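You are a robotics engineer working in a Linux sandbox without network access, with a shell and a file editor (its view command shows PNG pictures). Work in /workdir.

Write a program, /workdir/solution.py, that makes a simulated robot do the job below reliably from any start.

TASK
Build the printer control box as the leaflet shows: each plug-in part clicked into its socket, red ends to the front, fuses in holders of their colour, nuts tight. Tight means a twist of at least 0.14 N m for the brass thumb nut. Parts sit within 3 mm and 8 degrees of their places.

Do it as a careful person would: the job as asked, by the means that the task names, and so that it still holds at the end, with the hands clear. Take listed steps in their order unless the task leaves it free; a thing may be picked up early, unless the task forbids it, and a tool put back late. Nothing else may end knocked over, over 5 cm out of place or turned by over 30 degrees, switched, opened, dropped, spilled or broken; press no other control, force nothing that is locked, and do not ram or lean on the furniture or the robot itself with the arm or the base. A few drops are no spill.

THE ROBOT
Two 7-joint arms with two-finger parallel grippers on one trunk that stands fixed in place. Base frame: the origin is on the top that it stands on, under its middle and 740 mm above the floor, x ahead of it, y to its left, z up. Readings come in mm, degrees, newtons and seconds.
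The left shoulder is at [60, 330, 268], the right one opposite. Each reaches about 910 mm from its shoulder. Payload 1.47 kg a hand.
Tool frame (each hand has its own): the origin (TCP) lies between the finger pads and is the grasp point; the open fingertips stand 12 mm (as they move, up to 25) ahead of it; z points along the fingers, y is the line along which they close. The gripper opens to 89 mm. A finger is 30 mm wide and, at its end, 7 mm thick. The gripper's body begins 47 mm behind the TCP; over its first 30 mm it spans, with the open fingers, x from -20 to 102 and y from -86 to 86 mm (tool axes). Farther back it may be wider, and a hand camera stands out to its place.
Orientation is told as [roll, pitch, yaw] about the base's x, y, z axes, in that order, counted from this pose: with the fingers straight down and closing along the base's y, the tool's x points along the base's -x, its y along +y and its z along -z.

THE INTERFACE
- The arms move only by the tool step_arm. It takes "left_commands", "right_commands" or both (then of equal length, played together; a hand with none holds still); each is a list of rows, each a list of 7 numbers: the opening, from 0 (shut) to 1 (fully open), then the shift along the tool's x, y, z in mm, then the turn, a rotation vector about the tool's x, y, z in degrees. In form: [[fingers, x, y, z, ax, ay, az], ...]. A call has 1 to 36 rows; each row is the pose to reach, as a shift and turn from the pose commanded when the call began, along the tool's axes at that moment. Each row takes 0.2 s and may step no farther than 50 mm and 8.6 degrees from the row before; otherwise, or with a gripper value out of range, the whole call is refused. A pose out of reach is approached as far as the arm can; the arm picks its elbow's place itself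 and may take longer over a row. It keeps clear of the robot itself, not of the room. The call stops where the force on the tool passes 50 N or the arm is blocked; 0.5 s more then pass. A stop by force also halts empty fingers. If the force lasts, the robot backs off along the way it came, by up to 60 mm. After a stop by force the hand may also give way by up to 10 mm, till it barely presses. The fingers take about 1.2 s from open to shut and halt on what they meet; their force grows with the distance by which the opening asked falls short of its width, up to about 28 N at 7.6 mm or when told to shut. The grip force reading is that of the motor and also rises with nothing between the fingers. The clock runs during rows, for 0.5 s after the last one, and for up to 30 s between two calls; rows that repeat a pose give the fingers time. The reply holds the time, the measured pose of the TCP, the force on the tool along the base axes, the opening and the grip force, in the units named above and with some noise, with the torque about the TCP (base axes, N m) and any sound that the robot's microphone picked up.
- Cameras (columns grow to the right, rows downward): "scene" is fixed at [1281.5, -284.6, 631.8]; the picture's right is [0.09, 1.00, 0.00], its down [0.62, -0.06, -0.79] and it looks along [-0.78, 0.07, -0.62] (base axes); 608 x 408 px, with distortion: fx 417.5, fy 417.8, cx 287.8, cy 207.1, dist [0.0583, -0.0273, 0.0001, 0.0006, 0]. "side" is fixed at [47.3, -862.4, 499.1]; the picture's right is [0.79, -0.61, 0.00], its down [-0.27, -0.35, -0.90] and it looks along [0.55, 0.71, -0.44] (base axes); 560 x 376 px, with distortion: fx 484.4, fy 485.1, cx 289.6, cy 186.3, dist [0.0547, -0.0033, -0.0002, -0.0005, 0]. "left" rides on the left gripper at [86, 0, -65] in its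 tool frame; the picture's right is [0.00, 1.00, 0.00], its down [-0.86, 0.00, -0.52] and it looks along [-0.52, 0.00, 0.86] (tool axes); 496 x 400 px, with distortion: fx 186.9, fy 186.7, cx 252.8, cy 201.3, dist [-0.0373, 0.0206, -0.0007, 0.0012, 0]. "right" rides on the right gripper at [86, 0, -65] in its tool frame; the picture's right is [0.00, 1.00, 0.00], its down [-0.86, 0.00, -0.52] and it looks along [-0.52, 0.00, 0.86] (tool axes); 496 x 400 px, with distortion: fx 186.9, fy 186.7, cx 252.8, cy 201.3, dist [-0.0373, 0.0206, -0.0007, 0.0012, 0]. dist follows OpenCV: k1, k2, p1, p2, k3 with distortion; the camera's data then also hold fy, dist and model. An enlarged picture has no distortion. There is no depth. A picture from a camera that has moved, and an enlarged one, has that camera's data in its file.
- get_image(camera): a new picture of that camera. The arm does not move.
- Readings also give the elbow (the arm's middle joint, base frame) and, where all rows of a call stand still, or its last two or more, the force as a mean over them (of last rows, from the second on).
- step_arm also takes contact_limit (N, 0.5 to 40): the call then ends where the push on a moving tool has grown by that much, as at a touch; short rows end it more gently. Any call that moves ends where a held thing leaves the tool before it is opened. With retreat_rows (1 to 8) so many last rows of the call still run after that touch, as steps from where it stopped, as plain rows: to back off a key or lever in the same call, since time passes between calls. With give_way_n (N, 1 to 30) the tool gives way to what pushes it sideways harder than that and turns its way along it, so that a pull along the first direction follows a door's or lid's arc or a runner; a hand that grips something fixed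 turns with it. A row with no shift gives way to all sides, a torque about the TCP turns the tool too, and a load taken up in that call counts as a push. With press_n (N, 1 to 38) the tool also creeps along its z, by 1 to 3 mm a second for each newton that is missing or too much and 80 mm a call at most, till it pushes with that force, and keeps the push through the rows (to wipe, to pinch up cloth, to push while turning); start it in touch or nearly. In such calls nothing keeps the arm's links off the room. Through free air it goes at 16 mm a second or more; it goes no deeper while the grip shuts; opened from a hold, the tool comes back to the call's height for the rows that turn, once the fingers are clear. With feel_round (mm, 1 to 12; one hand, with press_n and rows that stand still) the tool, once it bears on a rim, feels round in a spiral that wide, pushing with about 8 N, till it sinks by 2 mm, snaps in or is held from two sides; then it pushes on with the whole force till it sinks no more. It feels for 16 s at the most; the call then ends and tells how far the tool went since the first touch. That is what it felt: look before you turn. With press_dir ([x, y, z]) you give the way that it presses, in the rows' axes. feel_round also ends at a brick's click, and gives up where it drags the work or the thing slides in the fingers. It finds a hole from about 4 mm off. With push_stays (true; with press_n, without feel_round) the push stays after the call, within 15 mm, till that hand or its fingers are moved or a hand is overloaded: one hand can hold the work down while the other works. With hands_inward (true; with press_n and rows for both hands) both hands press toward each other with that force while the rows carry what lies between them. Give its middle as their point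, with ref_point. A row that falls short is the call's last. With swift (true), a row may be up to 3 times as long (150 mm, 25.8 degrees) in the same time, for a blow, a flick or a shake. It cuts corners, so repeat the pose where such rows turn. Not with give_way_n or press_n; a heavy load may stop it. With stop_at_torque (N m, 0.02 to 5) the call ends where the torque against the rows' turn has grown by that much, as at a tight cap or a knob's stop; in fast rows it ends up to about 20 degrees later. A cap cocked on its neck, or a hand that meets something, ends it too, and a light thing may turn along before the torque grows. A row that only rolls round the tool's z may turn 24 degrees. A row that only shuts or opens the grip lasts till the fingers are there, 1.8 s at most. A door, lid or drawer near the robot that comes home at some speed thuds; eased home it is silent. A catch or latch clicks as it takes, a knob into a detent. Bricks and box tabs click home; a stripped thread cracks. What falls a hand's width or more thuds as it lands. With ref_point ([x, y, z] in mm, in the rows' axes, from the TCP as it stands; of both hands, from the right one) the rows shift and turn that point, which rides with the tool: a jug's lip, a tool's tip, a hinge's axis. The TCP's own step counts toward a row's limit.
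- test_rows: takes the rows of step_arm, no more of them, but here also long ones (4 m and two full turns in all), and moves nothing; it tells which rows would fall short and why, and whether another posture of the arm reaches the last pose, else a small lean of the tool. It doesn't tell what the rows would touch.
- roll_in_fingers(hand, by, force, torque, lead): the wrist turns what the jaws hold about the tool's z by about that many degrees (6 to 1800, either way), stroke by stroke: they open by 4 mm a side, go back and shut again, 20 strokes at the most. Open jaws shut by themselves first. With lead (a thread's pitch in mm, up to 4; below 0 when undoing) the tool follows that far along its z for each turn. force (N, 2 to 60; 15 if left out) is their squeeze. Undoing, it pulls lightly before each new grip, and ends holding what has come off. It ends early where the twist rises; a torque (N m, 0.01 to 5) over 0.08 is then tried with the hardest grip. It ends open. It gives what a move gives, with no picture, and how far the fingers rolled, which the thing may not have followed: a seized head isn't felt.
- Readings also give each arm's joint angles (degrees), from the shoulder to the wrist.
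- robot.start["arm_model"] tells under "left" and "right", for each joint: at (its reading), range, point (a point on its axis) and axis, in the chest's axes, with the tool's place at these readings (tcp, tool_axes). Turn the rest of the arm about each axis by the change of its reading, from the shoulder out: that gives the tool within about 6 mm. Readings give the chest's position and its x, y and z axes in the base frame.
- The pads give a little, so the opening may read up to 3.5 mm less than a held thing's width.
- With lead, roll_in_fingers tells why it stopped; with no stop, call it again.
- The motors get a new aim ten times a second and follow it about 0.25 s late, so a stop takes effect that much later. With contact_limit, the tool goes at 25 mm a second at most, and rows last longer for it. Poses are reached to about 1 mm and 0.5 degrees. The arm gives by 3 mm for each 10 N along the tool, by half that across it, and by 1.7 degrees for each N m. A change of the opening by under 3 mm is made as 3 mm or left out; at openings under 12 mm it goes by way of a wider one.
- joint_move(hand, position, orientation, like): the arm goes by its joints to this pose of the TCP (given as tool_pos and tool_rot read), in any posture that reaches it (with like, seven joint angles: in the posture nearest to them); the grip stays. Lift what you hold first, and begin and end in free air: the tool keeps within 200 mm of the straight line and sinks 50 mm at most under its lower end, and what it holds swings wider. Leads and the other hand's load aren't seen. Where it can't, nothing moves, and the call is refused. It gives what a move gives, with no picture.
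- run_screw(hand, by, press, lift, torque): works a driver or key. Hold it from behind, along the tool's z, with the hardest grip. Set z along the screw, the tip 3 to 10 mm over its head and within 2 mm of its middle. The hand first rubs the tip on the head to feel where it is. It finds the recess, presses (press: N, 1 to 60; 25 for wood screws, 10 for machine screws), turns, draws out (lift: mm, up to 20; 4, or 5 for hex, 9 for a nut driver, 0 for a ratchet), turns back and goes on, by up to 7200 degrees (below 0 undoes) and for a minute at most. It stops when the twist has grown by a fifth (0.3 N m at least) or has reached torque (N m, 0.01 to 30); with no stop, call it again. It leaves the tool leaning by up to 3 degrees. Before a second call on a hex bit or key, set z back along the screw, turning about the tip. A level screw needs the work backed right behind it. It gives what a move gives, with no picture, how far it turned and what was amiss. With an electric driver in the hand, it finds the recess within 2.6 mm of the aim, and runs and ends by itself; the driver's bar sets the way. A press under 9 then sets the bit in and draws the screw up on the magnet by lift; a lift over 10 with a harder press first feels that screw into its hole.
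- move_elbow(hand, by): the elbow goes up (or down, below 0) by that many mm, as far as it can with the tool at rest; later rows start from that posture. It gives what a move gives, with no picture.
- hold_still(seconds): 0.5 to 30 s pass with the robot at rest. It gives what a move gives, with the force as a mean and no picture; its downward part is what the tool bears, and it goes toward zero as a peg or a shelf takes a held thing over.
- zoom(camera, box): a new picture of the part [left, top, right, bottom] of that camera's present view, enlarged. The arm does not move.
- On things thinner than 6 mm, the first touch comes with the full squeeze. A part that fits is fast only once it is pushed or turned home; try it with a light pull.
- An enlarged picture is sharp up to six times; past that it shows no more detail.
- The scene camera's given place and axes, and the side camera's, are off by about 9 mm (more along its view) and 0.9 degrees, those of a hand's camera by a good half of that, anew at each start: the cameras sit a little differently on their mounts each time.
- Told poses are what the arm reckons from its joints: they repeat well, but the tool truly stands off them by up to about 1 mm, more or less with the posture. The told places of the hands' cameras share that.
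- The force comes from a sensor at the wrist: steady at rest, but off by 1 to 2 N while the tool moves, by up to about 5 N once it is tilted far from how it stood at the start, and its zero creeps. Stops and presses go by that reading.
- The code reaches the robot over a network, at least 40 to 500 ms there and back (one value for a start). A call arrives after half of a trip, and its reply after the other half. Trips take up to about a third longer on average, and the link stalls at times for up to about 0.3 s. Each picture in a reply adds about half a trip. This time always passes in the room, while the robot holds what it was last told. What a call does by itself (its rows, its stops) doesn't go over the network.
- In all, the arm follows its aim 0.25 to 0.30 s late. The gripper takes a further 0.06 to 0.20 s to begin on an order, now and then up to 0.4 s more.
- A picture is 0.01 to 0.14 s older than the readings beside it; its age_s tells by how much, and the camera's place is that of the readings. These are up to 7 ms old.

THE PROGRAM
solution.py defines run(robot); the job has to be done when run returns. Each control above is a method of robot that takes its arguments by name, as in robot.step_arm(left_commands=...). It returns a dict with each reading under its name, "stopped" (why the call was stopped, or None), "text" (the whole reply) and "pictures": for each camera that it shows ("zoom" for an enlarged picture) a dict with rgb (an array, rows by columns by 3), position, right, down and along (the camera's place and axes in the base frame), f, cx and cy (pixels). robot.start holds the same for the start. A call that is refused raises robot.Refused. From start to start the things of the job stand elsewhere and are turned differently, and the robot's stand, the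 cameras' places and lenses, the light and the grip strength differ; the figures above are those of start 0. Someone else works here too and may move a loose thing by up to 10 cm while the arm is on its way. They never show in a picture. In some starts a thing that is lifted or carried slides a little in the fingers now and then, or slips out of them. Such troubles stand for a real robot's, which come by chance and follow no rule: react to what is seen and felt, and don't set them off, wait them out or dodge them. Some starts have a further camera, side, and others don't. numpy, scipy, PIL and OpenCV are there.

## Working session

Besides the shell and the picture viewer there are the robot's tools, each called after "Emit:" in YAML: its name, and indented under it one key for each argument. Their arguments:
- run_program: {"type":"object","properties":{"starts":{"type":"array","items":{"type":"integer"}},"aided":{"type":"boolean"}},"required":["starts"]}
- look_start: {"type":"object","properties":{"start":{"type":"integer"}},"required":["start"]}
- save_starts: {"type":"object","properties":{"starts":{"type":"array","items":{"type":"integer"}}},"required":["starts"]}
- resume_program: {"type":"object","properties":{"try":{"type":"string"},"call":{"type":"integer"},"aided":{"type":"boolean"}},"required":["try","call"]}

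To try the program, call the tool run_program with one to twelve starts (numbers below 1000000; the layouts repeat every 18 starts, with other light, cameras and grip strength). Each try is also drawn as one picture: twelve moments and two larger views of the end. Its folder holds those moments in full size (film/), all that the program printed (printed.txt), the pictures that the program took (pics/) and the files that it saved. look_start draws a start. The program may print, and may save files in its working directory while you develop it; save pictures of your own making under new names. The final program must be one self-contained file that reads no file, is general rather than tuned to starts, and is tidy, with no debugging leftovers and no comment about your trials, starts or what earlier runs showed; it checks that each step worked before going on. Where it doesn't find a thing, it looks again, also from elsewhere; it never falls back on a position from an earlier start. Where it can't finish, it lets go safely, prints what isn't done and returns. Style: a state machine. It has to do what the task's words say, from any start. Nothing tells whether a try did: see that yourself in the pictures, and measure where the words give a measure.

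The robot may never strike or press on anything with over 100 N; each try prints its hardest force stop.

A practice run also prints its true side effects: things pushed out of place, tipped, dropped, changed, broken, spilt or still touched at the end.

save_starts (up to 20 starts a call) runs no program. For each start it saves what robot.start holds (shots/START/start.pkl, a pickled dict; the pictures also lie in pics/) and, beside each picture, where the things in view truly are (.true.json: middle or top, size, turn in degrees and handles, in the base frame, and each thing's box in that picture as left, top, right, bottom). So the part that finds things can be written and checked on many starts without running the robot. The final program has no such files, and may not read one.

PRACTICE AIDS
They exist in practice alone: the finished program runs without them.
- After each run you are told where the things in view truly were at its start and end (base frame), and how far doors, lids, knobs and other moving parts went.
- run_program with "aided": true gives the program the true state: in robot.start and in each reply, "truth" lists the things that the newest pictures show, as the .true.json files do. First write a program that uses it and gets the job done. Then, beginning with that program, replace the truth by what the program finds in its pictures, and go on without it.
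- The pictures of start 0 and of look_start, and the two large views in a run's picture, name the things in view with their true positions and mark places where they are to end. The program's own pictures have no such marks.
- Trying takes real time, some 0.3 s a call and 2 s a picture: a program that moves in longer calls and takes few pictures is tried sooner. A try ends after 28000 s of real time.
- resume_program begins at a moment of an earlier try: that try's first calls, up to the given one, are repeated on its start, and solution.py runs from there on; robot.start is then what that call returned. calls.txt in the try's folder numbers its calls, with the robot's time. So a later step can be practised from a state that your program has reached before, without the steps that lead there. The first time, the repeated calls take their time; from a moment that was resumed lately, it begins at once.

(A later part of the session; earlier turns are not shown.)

```bash
cd /workdir && wc -l src/*.py dev/*.py
```

```text
    98 src/a_base.py
    83 src/b_kin.py
   148 src/c_shapes.py
   121 src/d_models.py
   148 src/e_vision.py
    95 src/f_colour.py
    96 src/g_boxes.py
    86 src/g_kinds.py
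   151 src/h_search.py
   170 src/j_arm.py
    69 src/k_find.py
   204 src/l_bench.py
    84 src/m_eyes.py
   204 src/n_plan.py
   139 src/o_hands.py
    95 src/p_job.py
     8 dev/build.py
  1991 dev/core.py
    17 dev/data.py
     9 dev/ed.py
    13 dev/k0.py
    33 dev/m_board.py
    22 dev/m_box.py
    21 dev/m_box2.py
    66 dev/m_parts.py
    54 dev/meas.py
    12 dev/mont.py
    24 dev/p1.py
    15 dev/r0.py
     9 dev/r1.py
    13 dev/r2.py
     8 dev/r3.py
     9 dev/r4.py
     8 dev/r5.py
    15 dev/r6.py
    24 dev/r7.py
    18 dev/rect.py
     4 dev/resume.py
    28 dev/s1.py
    10 dev/s2.py
    29 dev/s3.py
   181 dev/t1.py
    70 dev/trace.py
    10 dev/v1.py
     9 dev/v2.py
    27 dev/v3.py
    15 dev/v4.py
    10 dev/v5.py
    11 dev/v6.py
    93 dev/x1.py
    17 dev/x2.py
    36 dev/xlib.py
  4930 total
```

```bash
cd /workdir && cat src/a_base.py src/b_kin.py src/g_boxes.py src/g_kinds.py
```

```text
import itertools
from collections import Counter
from dataclasses import dataclass, replace
from functools import cache, cached_property, partial

import cv2
import numpy as np
from scipy import ndimage
from scipy.linalg import block_diag
from scipy.optimize import least_squares
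from scipy.spatial import ConvexHull
from scipy.spatial.transform import Rotation

# ----------------------------------------------------------------------------
# Poses: 4 x 4 matrices, millimetres and degrees
# ----------------------------------------------------------------------------
EX, EY, EZ = np.eye(3)
DOWN = np.diag([-1.0, 1.0, -1.0])  # the tool's axes at roll = pitch = yaw = 0


def turn(axis, degrees):
    return Rotation.from_rotvec(np.asarray(axis, float) * np.radians(degrees)).as_matrix()


def pose(position=(0, 0, 0), axes=None):
    result = np.eye(4)
    result[:3, 3] = position
    if axes is not None:
        result[:3, :3] = axes
    return result


def inverse(T):
    return pose(-T[:3, :3].T @ T[:3, 3], T[:3, :3].T)


def apply(T, points):
    return np.asarray(points, float) @ T[:3, :3].T + T[:3, 3]


def shifted(T, offset):
    """T moved by an offset given in the base frame."""
    return pose(T[:3, 3] + offset, T[:3, :3])


def unit(v):
    return v / max(np.linalg.norm(v), 1e-9)


def turn_vector(axes):
    return Rotation.from_matrix(axes).as_rotvec(degrees=True)


def angle_between(A, B):
    cosine = (np.sum(A[:3, :3] * B[:3, :3]) - 1) / 2
    return np.degrees(np.arccos(np.clip(cosine, -1, 1)))


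def distance(A, B):
    return np.linalg.norm(A[:3, 3] - B[:3, 3])


def heading(v):
    return np.degrees(np.arctan2(v[1], v[0]))


def tilt_of(T):
    return np.degrees(np.arccos(np.clip(T[2, 2], -1, 1)))


def swing(a, b):
    """The smallest turn that takes direction a to direction b."""
    a, b = unit(np.asarray(a, float)), unit(np.asarray(b, float))
    axis = np.cross(a, b)
    if np.linalg.norm(axis) < 1e-6:
        axis = np.cross(a, EX if abs(a[0]) < 0.9 else EY)
    return turn(unit(axis), np.degrees(np.arccos(np.clip(a @ b, -1, 1))))


def between(A, B, share):
    step = turn_vector(A[:3, :3].T @ B[:3, :3])
    return pose(A[:3, 3] + share * (B[:3, 3] - A[:3, 3]), A[:3, :3] @ turn(step, share))


def nudge(step):
    """The pose for a small step: three shifts, then a turn vector in radians."""
    return pose(step[:3], Rotation.from_rotvec(step[3:6]).as_matrix())


def grid(xs, ys, z=0.0):
    x, y = np.meshgrid(xs, ys)
    return np.stack([x, y, np.broadcast_to(z, x.shape)], -1)


class Setback(Exception):
    """A step did not work out; the state machine decides what follows."""


# ----------------------------------------------------------------------------
# Arm kinematics
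# ----------------------------------------------------------------------------
class Kinematics:
    """Forward and inverse kinematics of one arm, for many postures at once."""

    def __init__(self, start, side):
        model = start["arm_model"][side]
        self.limits = np.array(model["range"], float)
        self.points, self.axes = np.zeros((7, 3)), np.zeros((7, 3))
        back = pose(start["chest position"], np.array(start["chest axes"]).T)
        for i, (point, axis, at) in enumerate(zip(model["point"], model["axis"], model["at"])):
            axis = unit(np.array(axis))
            self.points[i], self.axes[i] = apply(back, point), back[:3, :3] @ axis
            undo = turn(axis, -at)
            back = back @ pose(point - undo @ point, undo)
        self.tool_at_zero = back @ pose(model["tcp"], np.array(model["tool_axes"]).T)
        self.shoulder = self.points[0]
        self.cross = np.array([np.cross(np.eye(3), axis) for axis in self.axes])
        self.cross2 = self.cross @ self.cross

    def chain(self, joints):
        """Joint points, joint axes and tool poses for rows of joint angles."""
        angles = np.radians(np.atleast_2d(joints))[:, :, None, None]
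        turns = np.eye(3) + np.sin(angles) * self.cross + (1 - np.cos(angles)) * self.cross2
        count = len(turns)
        points, axes = np.empty((count, 7, 3)), np.empty((count, 7, 3))
        R, at = np.broadcast_to(np.eye(3), (count, 3, 3)), self.points[0]
        for i in range(7):
            at = at + R @ (self.points[i] - self.points[max(i - 1, 0)])
            points[:, i], axes[:, i] = at, R @ self.axes[i]
            R = R @ turns[:, i]
        tools = np.tile(np.eye(4), (count, 1, 1))
        tools[:, :3, :3] = R @ self.tool_at_zero[:3, :3]
        tools[:, :3, 3] = at + R @ (self.tool_at_zero[:3, 3] - self.points[6])
        return points, axes, tools

    def elbow_up(self, goals):
        """First guesses: the arm in an upright plane, its elbow on top."""
        goals = np.asarray(goals)
        flange = goals[:, :3, 3] - 247 * goals[:, :3, 2] - self.shoulder
        out = np.maximum(np.hypot(flange[:, 0], flange[:, 1]) - 70, 150)
        span = np.minimum(np.hypot(out, flange[:, 2]), 630)
        bearing = np.arctan2(flange[:, 1], flange[:, 0])
        upper, fore = 297.7, 351.2
        joints = np.zeros((len(goals), 7))
        joints[:, 0] = np.degrees(bearing) * np.sign(self.axes[0][2])
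        rise = np.arctan2(flange[:, 2], out) + np.arccos((upper**2 + span**2 - fore**2) / (2 * upper * span))
        joints[:, 1] = 79.8 - np.degrees(rise)
        joints[:, 3] = 202.9 - np.degrees(np.arccos((upper**2 + fore**2 - span**2) / (2 * upper * fore)))
        outward = goals[:, 0, 2] * np.cos(bearing) + goals[:, 1, 2] * np.sin(bearing)
        pitch = np.degrees(np.arctan2(outward, goals[:, 2, 2])) % 360
        joints[:, 5] = pitch - joints[:, 1] - joints[:, 3]
        tools = self.chain(joints)[2]
        roll = np.arctan2(np.sum(goals[:, :3, 0] * tools[:, :3, 1], 1), np.sum(goals[:, :3, 0] * tools[:, :3, 0], 1))
        joints[:, 6] = np.degrees(roll) * np.sign(self.axes[6] @ self.tool_at_zero[:3, 2])
        return joints

    def solve(self, goals, seeds=None, rounds=22, margin=6.0):
        """Joint angles for each goal, and whether they reach it."""
        goals = np.asarray(goals).reshape(-1, 4, 4)
        fresh = seeds is None
        joints = self.elbow_up(goals) if fresh else np.array(np.broadcast_to(seeds, (len(goals), 7)), float)
        low, high = self.limits[:, 0] + margin, self.limits[:, 1] - margin
        for k in range(rounds + 1):
            points, axes, tools = self.chain(joints)
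            slip = Rotation.from_matrix(goals[:, :3, :3] @ tools[:, :3, :3].transpose(0, 2, 1)).as_rotvec()
            error = np.hstack([(goals[:, :3, 3] - tools[:, :3, 3]) / 300, slip])
            size = np.linalg.norm(error, axis=1)
            if k == rounds or (size.max() < 2e-4 and not fresh):
                break
            J = np.concatenate([np.cross(axes, tools[:, None, :3, 3] - points) / 300, axes], 2)
            gram = J.transpose(0, 2, 1) @ J + (1e-4 + 0.03 * size)[:, None, None] * np.eye(6)
            step = np.degrees(J @ np.linalg.solve(gram, error[:, :, None]))[:, :, 0]
            joints += step * np.minimum(1, 25 / (np.abs(step).max(1, keepdims=True) + 1e-9))
            if fresh and k < rounds // 3:
                joints[:, 6] = (joints[:, 6] + 180) % 360 - 180
                joints[:, :6] = np.clip(joints[:, :6], low[:6], high[:6])
            else:
                joints = np.clip(joints, low, high)
        return joints, size < 2e-3


# ----------------------------------------------------------------------------
# Clearance between sets of oriented boxes
# ----------------------------------------------------------------------------
@dataclass
class Boxes:
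    centres: np.ndarray
    axes: np.ndarray
    halves: np.ndarray

    @staticmethod
    def around(solids):
        low, high = (np.array([f(solid.corners, axis=0) for solid in solids]) for f in (np.min, np.max))
        return Boxes((low + high) / 2, np.tile(np.eye(3), (len(low), 1, 1)), (high - low) / 2)

    @staticmethod
    def join(sets):
        return Boxes(*(np.concatenate([getattr(s, name) for s in sets]) for name in ("centres", "axes", "halves")))

    def at(self, T):
        return Boxes(apply(T, self.centres), T[:3, :3] @ self.axes, self.halves)

    def grown(self, by):
        return Boxes(self.centres, self.axes, self.halves + by)

    def only(self, chosen):
        return Boxes(self.centres[chosen], self.axes[chosen], self.halves[chosen])

    def hides(self, points, eye):
        """Whether a box lies between each point and the eye."""
        hidden = np.zeros(len(points), bool)
        if not len(points):
            return hidden
        middle = points.mean(0)
        reach = np.linalg.norm(points - middle, axis=1).max() + np.linalg.norm(eye - middle) / 20
        for k in np.nonzero(self.distances(np.linspace(middle, eye, 11)).min(0) < reach)[0]:
            start, way = (eye - self.centres[k]) @ self.axes[k], (points - eye) @ self.axes[k] + 1e-9
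            if np.any(np.abs(start) > self.halves[k]):
                a, b = (-self.halves[k] - start) / way, (self.halves[k] - start) / way
                hidden |= np.minimum(a, b).max(1, initial=0) < np.maximum(a, b).min(1, initial=1)
        return hidden

    def distances(self, points):
        """From each point to each box."""
        local = np.einsum("pbi,bij->pbj", points[:, None] - self.centres, self.axes)
        return np.linalg.norm(np.maximum(np.abs(local) - self.halves, 0), axis=2)

    def clearance(self, others, shifts=np.zeros((1, 3)), enough=25.0):
        """The gap to the other boxes, for each shift of these; below zero they overlap."""
        sweep = np.linalg.norm(self.halves, axis=1) + np.linalg.norm(shifts, axis=1).max() + enough
        i, j = np.nonzero(others.distances(self.centres) < sweep[:, None])
        A, B = self.axes[i].transpose(0, 2, 1), others.axes[j].transpose(0, 2, 1)
        skew = np.cross(A[:, :, None], B[:, None]).reshape(-1, 9, 3)
        length = np.linalg.norm(skew, axis=2, keepdims=True)
        lines = np.concatenate([A, B, np.where(length > 1e-3, skew / np.maximum(length, 1e-3), A[:, :1])], 1)
        spans = (np.abs(lines @ self.axes[i]) @ self.halves[i, :, None] + np.abs(lines @ others.axes[j]) @ others.halves[j, :, None])
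        apart = lines @ (self.centres[i] - others.centres[j])[:, :, None]
        near = (np.abs(apart) - spans).max((1, 2), initial=-np.inf) < np.linalg.norm(shifts, axis=1).max() + enough
        return (np.abs(apart[near] + lines[near] @ shifts.T) - spans[near]).max(1).min(0, initial=enough)


# ----------------------------------------------------------------------------
# The hand's and the arm's bulk
# ----------------------------------------------------------------------------
FULL_OPENING = 89.0
PAD_HALF_WIDTH = 15.0
CAMERA_MOUNT = pose([86, 0, -65], np.array([[0, 1, 0], [-0.856, 0, -0.517], [-0.517, 0, 0.856]]).T)


def fingertip(opening):
    """How far the fingertips stand ahead of the TCP; they swing on 55 mm links."""
    return np.sqrt(55**2 - ((opening - 18) / 2) ** 2) - 29.8


def hand_boxes(opening, shut_to=None, spare=0.0):
    """The hand in its own frame, with the room that the fingers sweep while they shut, and room to spare behind them."""
    shut_to = opening if shut_to is None else shut_to
    tip, inner, outer = max(fingertip(opening), fingertip(shut_to)), shut_to / 2, opening / 2
    solids = [block("", 46, 110, (-77, -44)), block("", 82, 136, (-150, -74)), block("", (20, 104), 60, (-130, -52)),
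              block("", (60, 120), 60, (-115, -72)), block("", 96, 96, (-295, -150))]
    for sign in SIGNS:
        for width, thick, zs in ((2 * PAD_HALF_WIDTH, 7.2, (tip - 3, tip)), (32, 8.2, (tip - 17, tip - 3)), (32, 10.5, (tip - 42, tip - 17)),
                                 (20, 18, (tip - 42, tip - 17)), (34, 35, (tip - 62, tip - 42)), (34, 43, (-95, tip - 58))):
            solids.append(block("", width, sorted((sign * inner, sign * (outer + thick))), zs))
    boxes = Boxes.around(solids)
    return boxes.grown(spare * ramp(tip - boxes.centres[:, 2:], 35, 85))


def link_boxes(points):
    """The elbow, the forearm and the wrist, from the arm's joint points."""
    sets = []
    for a, b, radius in ((points[2], points[3], 70), (points[3], points[4], 52), (points[4], points[4] + (points[6] - points[4]) / 3, 50)):
        bar = Boxes.around([block("", 2 * radius, 2 * radius, (-radius, np.linalg.norm(b - a) + radius))])
        sets.append(bar.at(pose(a, swing(EZ, b - a))))
    return Boxes.join(sets)


# ----------------------------------------------------------------------------
# Kinds of parts
# ----------------------------------------------------------------------------
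@dataclass(eq=False)
class Handle:
    """A block of a part that the fingers can shut on, along one of the part's axes."""

    axis: int
    low: np.ndarray
    high: np.ndarray
    cost: float

    @property
    def width(self):
        return (self.high - self.low)[self.axis]


def handles(axes, xs, ys, zs, cost=0.0):
    corners = block("", xs, ys, zs).corners
    return [Handle("xyz".index(axis), corners.min(0), corners.max(0), cost) for axis in axes]


class Kind:
    """A kind of part: its shape, the colour that marks it out, its handles and the ways it can lie."""

    def __init__(self, name, count, solids, mark, grips, symmetry=1, tumbles=True, bulk=None, reversible=False):
        self.name, self.count, self.mark, self.handles, self.tumbles = name, count, mark, grips, tumbles
        self.shape = Shape(solids, 1.0 if tumbles else 2.5)
        self.boxes = Boxes.around(bulk or solids)
        self.symmetries = np.array([turn(EZ, 360 * k / symmetry) for k in range(symmetry)])
        self.spins = self.symmetries[:max(symmetry // 2, 1)]
        if reversible:
            self.symmetries = np.vstack([self.symmetries, self.symmetries @ turn(EX, 180)])
        ups = [up for up in itertools.product((0, 1, -1), repeat=3) if any(up)]
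        self.rests = [swing(up, EZ) for up in (ups if tumbles else itertools.product((0, 1, -1), (0, 1, -1), (10,)))]

    def turned(self, T, axes):
        """The pose T, turned about the part's middle by a turn given in the part's frame."""
        return T @ pose(self.shape.middle - axes @ self.shape.middle, axes)

    @cached_property
    def aspects(self):
        return Aspects(self.shape, 48 if self.tumbles else 128)


KINDS = {kind.name: kind for kind in (
    Kind("mainboard", 1, mainboard_solids(), "green", handles("y", 36, (-9, 3), (2, 21.6)), tumbles=False),
    Kind("lid", 1, lid_solids(), "grey", handles("xy", 46.8, 46.8, (33, 43)), 2, tumbles=False,
         bulk=[block("", 180, 110, (30, 33)), block("", 173, 110, (0, 30)), block("", 46.8, 46.8, (33, 43))]),
    Kind("guard", 1, guard_solids(), "yellow", handles("x", 47.1, 47.1, (0, 9)), 4),
    Kind("fan", 1, fan_solids(), "black", handles("x", 40, 40, (0, 20)) + handles("z", 40, 40, (0, 20), 3), 4),
    Kind("nut", 2, nut_solids(), "brass", handles("x", 19.2, 8, (0, 12)) + handles("z", 14, 14, (0, 12), 3), 24, reversible=True),
    Kind("driver", 5, driver_solids(), "blue", handles("xy", 13, 12.9, (9, 21.7)) + handles("xy", 15, (-10.9, 10.3), (7, 8.6), 1)
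         + handles("z", 13, 12.9, (0, 21.7), 1)),
    Kind("relay", 1, relay_solids(), "blue", handles("xy", 19, 15, (7, 22)) + handles("z", 16, 12, (0, 22), 1), 2),
    Kind("terminal", 3, terminal_solids(), "green", handles("xy", 15, 12, (7, 21)) + handles("z", 13, 9, (0, 21), 1)),
    Kind("red fuse", 1, fuse_solids("red"), "red", handles("xy", 5.5, 19, (7, 20)), 2),
    Kind("yellow fuse", 1, fuse_solids("yellow"), "yellow", handles("xy", 5.5, 19, (7, 20)), 2),
    Kind("wifi", 1, wifi_solids(), "purple", handles("xy", (-4.5, 11.5), 13, (8.6, 17.5)) + handles("xy", 24.8, 15.9, (7, 8.6), 2)
         + handles("z", (-4.5, 9), 11, (0, 17.5), 1)),
    Kind("grommet", 2, grommet_solids(), "black", handles("xy", 12, 23.6, (0, 21.7)) + handles("z", 12, 23.6, (0, 21.7), 1), 2))}
BOX = Kind("box", 1, box_walls(), "orange", [], tumbles=False)
HOLDERS = Kind("fuse holders", 1, fuse_holders(), "black", [])


@dataclass(eq=False)
class Thing:
    """One part, where it was last seen."""

    kind: Kind
    pose: np.ndarray
    score: float = 1.0

    @property
    def middle(self):
        return apply(self.pose, self.kind.shape.middle)

    @property
    def boxes(self):
        return self.kind.boxes.at(self.pose)

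    @property
    def corners(self):
        return apply(self.pose, self.kind.shape.hull)
```

```bash
cd /workdir && cat src/d_models.py src/j_arm.py src/k_find.py
```

```text
# ----------------------------------------------------------------------------
# The kit: its parts, and their places as the leaflet shows them.
# Every part's frame has its origin under its foot, z up and -y to the front.
# ----------------------------------------------------------------------------
SIGNS = (-1, 1)
BOARD = np.array([(-370.0, -130.0), (370.0, 170.0)])  # the kit board's corners, from the box's middle
BOARD_THICKNESS = 12.0
FUSE_HOLDERS = [(135, -66), (185, -66)]  # on the kit board
MAINBOARD_RISE = 8.0  # of its supports on the kit board
MAINBOARD_STAND = block("", (-273, -137), (59, 151), (0, MAINBOARD_RISE - 1))
PCB_TOP = 1.6
PLUG_HEIGHT = 7.0
PINS = [(62, -40), (-62, -40), (-62, 40), (62, 28)]
STUDS = [(-79, 36), (79, -36)]
DRIVER_SOCKETS = [(x, 27) for x in (-46, -23, 0, 23, 46)]
TERMINAL_SOCKETS = [(x, -33) for x in (-43, -19, 5)]
RELAY_SOCKET, WIFI_SOCKET = (44, -3), (-46, -3)
FUSE_SOCKETS = {"yellow": (48, -31), "red": (29, -31)}


def plug(stuff, width, depth, keyed=False):
    corners = [(sx * (width / 2 - inset), sy * (depth / 2 - inset), z)
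               for sx in SIGNS for sy in SIGNS for inset, z in ((0.7, 0), (0, 0.7), (0, PLUG_HEIGHT + 0.4))]
    key = [block(stuff, 2.6, (-depth / 2 - 1.8, -depth / 2), (0.6, PLUG_HEIGHT))] if keyed else []
    return [Solid(np.array(corners), stuff)] + key


def driver_solids():
    fins = [block("blue", (x - 0.7, x + 0.7), 12.9, (11.8, 21.7)) for x in np.linspace(-5.8, 5.8, 5)]
    return plug("black", 13, 18, True) + fins + [
        block("white", 15, (-7, 10.3), (7, 8.6)), block("red", 15, (-10.9, -7), (7, 9.1)), block("blue", 13, 12.9, (8.6, 11.8))]


def terminal_solids():
    screws = [rod("metal", (x, 0), 1.9, (20, 21.05)) for x in (-3.8, 3.8)]
    mouths = [block("black", (x - 2.6, x + 2.6), (-6.1, -5), (9.5, 14.5)) for x in (-3.8, 3.8)]
    return plug("green", 13, 9, True) + [block("green", 15, 12, (7, 21), 0.8)] + screws + mouths


def relay_solids():
    return plug("black", 16, 12) + [block("blue", 19, 15, (7, 22), 0.6)]


def wifi_solids():
    tracks = [block("brass", (x - 0.5, x + 0.5), 12, (8, 8.65)) for x in (-11, -9, -7)]
    return plug("black", 18, 11, True) + tracks + [
        block("purple", 24.8, 15.9, (7, 8.6)), block("metal", (-4.5, 11.5), 13, (8, 17.5), 0.5)]


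def fuse_solids(colour):
    return [block(colour, 5.5, 19, (6.8, 20), 0.8)] + [block("metal", 0.8, (y - 2.6, y + 2.6), (0, 7.5)) for y in (-4.6, 4.6)]


def grommet_solids():
    outline = [(1.85, 21.7), (6, 21.7), (6, 0), (3.2, 0), (1.85, 1.4)]
    flanges = [prism("black", 1, 23.6, [(sign * x, z) for x, z in outline]) for sign in SIGNS]
    return flanges + [block("black", 3.7, 15.4, (4.2, 21.7)), rod("black", (0, 12.6), 3.1, 12.6, axis=0)]


def fan_solids():
    outline = [(sx * x, sy * y) for sx in SIGNS for sy in SIGNS for x, y in ((20, 18), (18, 20))]
    marks = [rod("metal", (16 * sx, 16 * sy), 1.4, (19, 20.05)) for sx in SIGNS for sy in SIGNS]
    return marks + [prism("black", 2, (0, 20), outline), rod("white", (0, 0), 7.7, (19, 20.2), sides=24),
                    rod("black", (0, 0), 18.4, (19, 20.1), sides=32)]


def guard_solids():
    bars = [prism("yellow", 2, (7.4, 8.95), [(sign * x, y) for x, y in ((-21, -19.9), (-19.9, -21), (21, 19.9), (19.9, 21))])
            for sign in SIGNS]
    return collar("yellow", (0, 0), (40.5, 40.5), 3.3, (9, 0), 0.8) + bars


def nut_solids():
    return [rod("brass", (0, 0), 9.6, (0, 12), sides=24), rod("black", (0, 0), 2.8, (-0.05, 12.05))]


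def lid_solids():
    skirts = [block("grey", 173, sorted((52 * sign, 55 * sign)), (0, 30)) for sign in SIGNS]
    holes = [rod("hole", stud, 3.5, (32, 33.05)) for stud in STUDS] + [rod("hole", (0, 0), 17.5, (32, 33.05), sides=24)]
    return [block("grey", 180, 110, (30, 33))] + skirts + holes + collar("grey", (0, 0), (40.6, 40.6), 3.1, (33, 43), 1.2)


def mainboard_solids():
    zs = (PCB_TOP, PCB_TOP + 6)
    solids = [block("green", 136, 92, (0, PCB_TOP)), block("metal", 36, (-9, 3), (PCB_TOP, 5))]
    solids += [block("metal", (x - 1, x + 1), (-9, 3), (5, 21.6)) for x in np.linspace(-17, 17, 9)]
    solids += collar("blue", RELAY_SOCKET, (16.6, 12.6), 2.1, zs, 0.8) + collar("purple", WIFI_SOCKET, (18.6, 11.6), 2.1, zs, 0.8, 4)
    for at in DRIVER_SOCKETS:
        solids += collar("black", at, (13.6, 18.6), 2.1, zs, 0.8, 4, "red")
    for at in TERMINAL_SOCKETS:
        solids += collar("green", at, (13.6, 9.6), 2.1, zs, 0.8, 4)
    for colour, at in FUSE_SOCKETS.items():
        solids += collar(colour, at, (4.2, 16), 2.1, (PCB_TOP, PCB_TOP + 6.5), 0.8)
    for at in PINS:
        solids += [rod("brass", at, 4, (1, PCB_TOP + 0.04)), rod("hole", at, 2.35, (1, PCB_TOP + 0.08))]
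    return solids


def box_walls():
    walls = []
    for sign in SIGNS:
        xs, notch = sorted((87 * sign, 90 * sign)), 12 * sign
        walls += [block("orange", 174, sorted((52 * sign, 55 * sign)), (0, 16)), block("orange", xs, (notch - 8, notch + 8), (0, 28))]
        walls += [prism("orange", 0, xs, [(55 * u, 0), (55 * u, 46), (notch + 10 * u, 46), (notch + 8 * u, 44), (notch + 8 * u, 0)])
                  for u in SIGNS]
        walls += [block("black", 195.2, sorted((55 * sign, 62.6 * sign)), (0, 3.9)),
                  block("black", sorted((90 * sign, 97.6 * sign)), 110, (0, 3.9))]
    for stud in STUDS:
        walls += [rod("orange", stud, 7, (4, 46)), rod("metal", stud, 2.5, (46, 61))]
    return walls + [block("orange", 174, 104, (0, 4))]


def fuse_holders():
    return [wall for at in FUSE_HOLDERS for wall in collar("black", at, (4, 15.4), 3, (0, 5.5), 0.8)]


def box_bosses():
    return ([rod("orange", at, 4.5, (4, 10)) for at in PINS + [(20, 0), (-20, 0), (62, 41)]]
            + [rod("orange", at, 1.9, (10, 16)) for at in PINS])


# ----------------------------------------------------------------------------
# Moving one arm
# ----------------------------------------------------------------------------
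class Arm:
    """One arm with its hand and camera; poses are those of the TCP in the base frame."""

    def __init__(self, robot, side):
        self.robot, self.side = robot, side
        self.kinematics = Kinematics(robot.start, side)
        self.readings = dict(robot.start)
        self.lens = {name: value for name, value in robot.start["pictures"][side].items() if name != "rgb"}
        self.picture_size = np.array(robot.start["pictures"][side]["rgb"].shape[1::-1])
        self.aim = self.tool
        self.opening = FULL_OPENING
        self.correction = np.eye(4)  # from the camera's told pose to its true one
        self.load = None  # boxes of what the hand holds, in the tool's frame
        self.stopped = None
        self.clicked = False

    def reading(self, name):
        return np.array(self.readings[f"{self.side}_{name}"], float)

    @property
    def tool(self):
        return pose(self.reading("tool_pos"), Rotation.from_euler("xyz", self.reading("tool_rot"), degrees=True).as_matrix() @ DOWN)

    @property
    def joints(self):
        return self.reading("joint angles")

    @property
    def width(self):
        return float(self.reading("grip_width"))

    @property
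    def force(self):
        return self.reading("contact_force")

    def call(self, control, **arguments):
        try:
            reply = getattr(self.robot, control)(**arguments)
        except self.robot.Refused as refusal:
            raise Setback(f"{control} was refused: {refusal}") from refusal
        self.readings.update(reply)
        self.stopped = reply.get("stopped")
        self.clicked |= "click" in reply["text"]
        return reply

    def play(self, poses, **options):
        """Runs the poses as rows; whether they ran to their end."""
        for first in range(0, len(poses), 36):
            batch, back = poses[first:first + 36], inverse(self.aim)
            steps = [back @ T for T in batch]
            rows = [[float(v) for v in (self.opening / FULL_OPENING, *s[:3, 3], *turn_vector(s[:3, :3]))] for s in steps]
            self.call("step_arm", **{f"{self.side}_commands": rows}, **options)
            astray = distance(self.tool, batch[-1]) > 12 or angle_between(self.tool, batch[-1]) > 4
            self.aim = self.tool if self.stopped or astray or "press_n" in options else batch[-1]
            if self.stopped or astray:
                return False
        return True

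    def line(self, *goals, stride=40.0, rest=0, **options):
        """Goes straight through the goals; whether it got there."""
        poses = [self.aim]
        for goal in goals:
            start = poses[-1]
            count = int(max(distance(start, goal) / stride, angle_between(start, goal) / 8.0)) + 1
            poses += [between(start, goal, (k + 1) / count) for k in range(count)]
        return self.play(poses[1:] + poses[-1:] * rest, **options)

    def shift(self, offset, **options):
        return self.line(shifted(self.aim, offset), **options)

    def trim(self, goal):
        """Takes out what the joints' friction leaves between the tool and a goal."""
        for _ in range(2):
            if distance(self.tool, goal) > 0.25:
                self.shift(goal[:3, 3] - self.tool[:3, 3], contact_limit=5)

    def set_opening(self, opening):
        opening = float(np.clip(opening, 0, FULL_OPENING))
        if abs(opening - self.opening) > 0.5:
            self.opening = opening
            self.play([self.aim])

    def swing_to(self, goal, joints):
        rotation = Rotation.from_matrix(goal[:3, :3] @ DOWN).as_euler("xyz", degrees=True)
        self.call("joint_move", hand=self.side, position=goal[:3, 3].tolist(), orientation=rotation.tolist(), like=joints.tolist())
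        arrived = not self.stopped and distance(self.tool, goal) < 4
        self.aim = goal if arrived else self.tool
        if not arrived:
            raise Setback(f"the arm did not get there: {self.stopped}")

    def fold_away(self):
        """Raises the forearm, which leaves the upper arm where it stands."""
        postures = self.joints + np.arange(0, 100, 5.0)[:, None] * np.array([0, 0, 0, -1, 0, 1, 0])
        postures = np.clip(postures, self.kinematics.limits[:, 0] + 8, self.kinematics.limits[:, 1] - [8, 8, 8, 8, 8, 50, 8])
        postures[:, :3] = self.joints[:3]
        points, _, tools = self.kinematics.chain(postures)
        best = np.argmax(np.minimum(points[:, 4, 2] - points[:, 3, 2], 300))
        self.swing_to(tools[best], postures[best])

    def bulk(self):
        hand = hand_boxes(self.width)
        return hand if self.load is None else Boxes.join([hand, self.load])

    def raised(self, T, level):
        """T lifted to a level, and drawn toward the middle of the arm's reach."""
        outward = (T[:3, 3] - self.kinematics.shoulder) * (1, 1, 0)
        drift = np.interp(np.linalg.norm(outward), (200, 300, 620, 800), (0.5, 0, 0, -0.6))
        return shifted(T, max(level - T[2, 3], 0) * (EZ + drift * unit(outward)))

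    def sweep_is_clear(self, start, end, obstacles, margin):
        count = int(np.abs(end - start) @ [1, 1, 0.7, 0.7, 0.4, 0.4, 0.2] / 3) + 2
        points, _, tools = self.kinematics.chain(np.linspace(start, end, count))
        chord = np.linspace(tools[0, :3, 3], tools[-1, :3, 3], 20)
        if np.linalg.norm(tools[:, None, :3, 3] - chord, axis=2).min(1).max() > 170 or tools[:, 2, 3].min() < chord[:, 2].min() - 40:
            return False
        bulk = self.bulk()
        return all(bulk.at(tools[k]).clearance(obstacles, enough=margin + 1)[0] > margin for k in range(-1, count - 1)) and all(
            link_boxes(points[k]).clearance(obstacles, enough=1.0)[0] > -25 for k in range(2, count - 1, 3))

    def route(self, start, start_joints, goal, joints, obstacles, margin):
        """The lowest pair of poses over start and goal between which the arm swings freely."""
        low, high = sorted((start[2, 3], goal[2, 3]))
        for level in [low + rise for rise in (0, 30, 70) if low + rise < high] + [high + rise for rise in (0, 25, 50, 90, 150)]:
            ends = [self.raised(T, level) for T in (start, goal)]
            postures, reached = self.kinematics.solve(ends, np.array([start_joints, joints]), margin=1.0)
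            if reached.all() and self.sweep_is_clear(*postures, obstacles, margin):
                return (*ends, postures[1], goal)
        return None

    def travel(self, goal, obstacles, joints=None):
        """Rises as far as needed, swings over into the elbow-up posture and comes down on the goal."""
        if joints is None:
            (joints,), (reached,) = self.kinematics.solve(goal)
            if not reached:
                raise Setback("the pose is out of reach")
        halfway = np.array([0, 0, 0, 115, 0, 65, 0]) + (self.joints + joints) / 2 * [1, 0, 0, 0, 0, 0, 1]
        via = self.kinematics.chain(halfway)[2][0]
        stops = [(self.aim, self.joints), (via, halfway), (goal, joints)]
        for margin, path in ((10, stops[::2]), (10, stops), (2, stops[::2]), (2, stops), (-8, stops)):
            legs = [self.route(*a, *b, obstacles, margin) for a, b in zip(path, path[1:])]
            if all(legs):
                break
        else:
            raise Setback("there is no clear way")
        for over_start, over_end, posture, end in legs:
            if distance(over_start, self.aim) > 1 and not self.line(over_start):
                raise Setback(f"the arm could not rise: {self.stopped}")
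            self.swing_to(over_end, posture)
            if distance(over_end, end) > 1 and not self.line(end):
                raise Setback(f"the arm could not come down: {self.stopped}")

    def look(self, points, border=4.0):
        """An enlarged picture of the hand's camera that takes in the points."""
        lens, size = self.lens, self.picture_size
        local = apply(inverse(self.tool @ CAMERA_MOUNT @ self.correction), points)
        depth = np.maximum(local[:, 2:], 20)
        flat = np.clip(local[:, :2] / depth, -1.4, 1.4)
        squared = np.minimum(np.sum(flat**2, 1, keepdims=True), 2.0)
        k1, k2 = lens.get("dist", (0, 0))[:2]
        pixels = (lens["cx"], lens["cy"]) + lens["f"] * flat * (1 + k1 * squared + k2 * squared**2)
        low, high = (pixels - lens["f"] * border / depth).min(0), (pixels + lens["f"] * border / depth).max(0)
        half = size / 2 * np.clip(np.max((high - low) / size), 1 / 6, 1)
        middle = np.clip((low + high) / 2, half, size - half)
        box = [int(round(v)) for v in (*(middle - half), *(middle + half))]
        return View(self.call("zoom", camera=self.side, box=box)["pictures"]["zoom"], self.correction, hand_boxes(self.width).at(self.tool))


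# ----------------------------------------------------------------------------
# Finding the box, and the hand camera's true place on its mount
# ----------------------------------------------------------------------------
def guess_kit(views):
    """The rough pose of the orange box, from pictures that show the whole table."""
    points = grid(np.arange(0, 1200, 5.0), np.arange(-700, 700, 5.0), 20.0)
    seen = np.array([view.shows(view.project(points)) for view in views])
    flats = [hue_saturation(sample(view.rgb, view.project(points))) for view in views]
    orange, blue, green = (np.sum(seen * [tint(flat, *colour) for flat in flats], 0) / np.maximum(seen.sum(0), 2)
                           for colour in ((18, 22, 0.45), (208, 25, 0.17), (135, 28, 0.35)))

    def share(image, T, xs, ys):
        patch = apply(T, grid(np.arange(*xs, 8.0), np.arange(*ys, 8.0)))
        return sample(image, (patch[..., :2] - points[0, 0, :2]) / 5).mean()

    vote = cv2.GaussianBlur(orange, (0, 0), 8) * cv2.GaussianBlur(blue, (0, 0), 30)
    peak = np.unravel_index(np.argmax(vote), vote.shape)
    weights = orange**2 * (np.linalg.norm(points - points[peak], axis=2) < 140)
    if vote[peak] < 0.02:
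        raise Setback("the box is not in view")
    centre = np.tensordot(weights, points, 2) / weights.sum()
    return max((pose(centre - 12 * EZ, turn(EZ, yaw)) for yaw in range(0, 360, 2)),
               key=lambda T: share(orange, T, (-88, 89), (-52, 53)) + 2 * share(blue, T, (-380, 381), (-120, 170))
               + 0.5 * share(green, T, (-270, -140), (60, 150)))


def outline_reach(view, near, ways):
    """How far the orange patch nearest to a point reaches in each direction of the picture."""
    mask = cv2.morphologyEx((tint(hue_saturation(view.rgb), 18, 22, 0.3) > 0.5).astype(np.uint8), cv2.MORPH_OPEN, np.ones((3, 3)))
    count, labels, stats, middles = cv2.connectedComponentsWithStats(mask)
    if count < 2:
        raise Setback("the box is not in view")
    worth = stats[1:, cv2.CC_STAT_AREA] / (80 + np.linalg.norm(middles[1:] - view.project(near), axis=1))
    pixels = cv2.convexHull(cv2.findNonZero((labels == 1 + np.argmax(worth)).astype(np.uint8)))[:, 0]
    return (pixels @ ways.T).max(0) + 0.5


def calibrate(views, kit):
    """The box's pose and the camera's correction: first by the box's outline, then by all its edges."""
    walls = Shape(box_walls(), 3.0)
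    corners = block("", 180, 110, (3, 46)).corners
    ways = np.array([turn(EZ, angle)[:2, 0] for angle in range(0, 360, 10)])
    reaches = [outline_reach(view, kit[:3, 3], ways) for view in views]

    def unpack(x):
        return kit @ pose(x[:3], turn(EZ, x[3])), pose(x[4:7], turn(x[7:], 1))

    def misfit(x):
        T, correction = unpack(x)
        for view in views:
            view.camera = view.told @ correction
        gaps = [(view.project(apply(T, corners)) @ ways.T).max(0) - reach for view, reach in zip(views, reaches)]
        return np.concatenate(gaps + [x[4:7] / 4, x[7:] / 0.4])

    x = np.zeros(10)
    for loss, scale in (("soft_l1", 5.0), ("cauchy", 1.5)):
        x = least_squares(misfit, x, loss=loss, f_scale=scale).x
    kit, correction = unpack(x)
    for reach in (3, 2.5, 2, 2, 1.5, 1.3, 1.3, 1.3):
        for view in views:
            view.camera = view.told @ correction
        matches = [match_edges(walls, kit, view, visible_edges(walls, kit, view), reach) for view in views]
        rows = np.vstack([np.hstack([pose_rows(m, kit), -pose_rows(m, view.camera)]) for m, view in zip(matches, views)])
        step = robust_step(rows, np.concatenate([m.gaps for m in matches]), np.concatenate([m.strengths for m in matches]), reach,
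                           block_diag(LEVEL, FREE))
        kit, correction = kit @ nudge(step[:6]), correction @ nudge(step[6:])
    return kit, correction, edge_score(matches)
```

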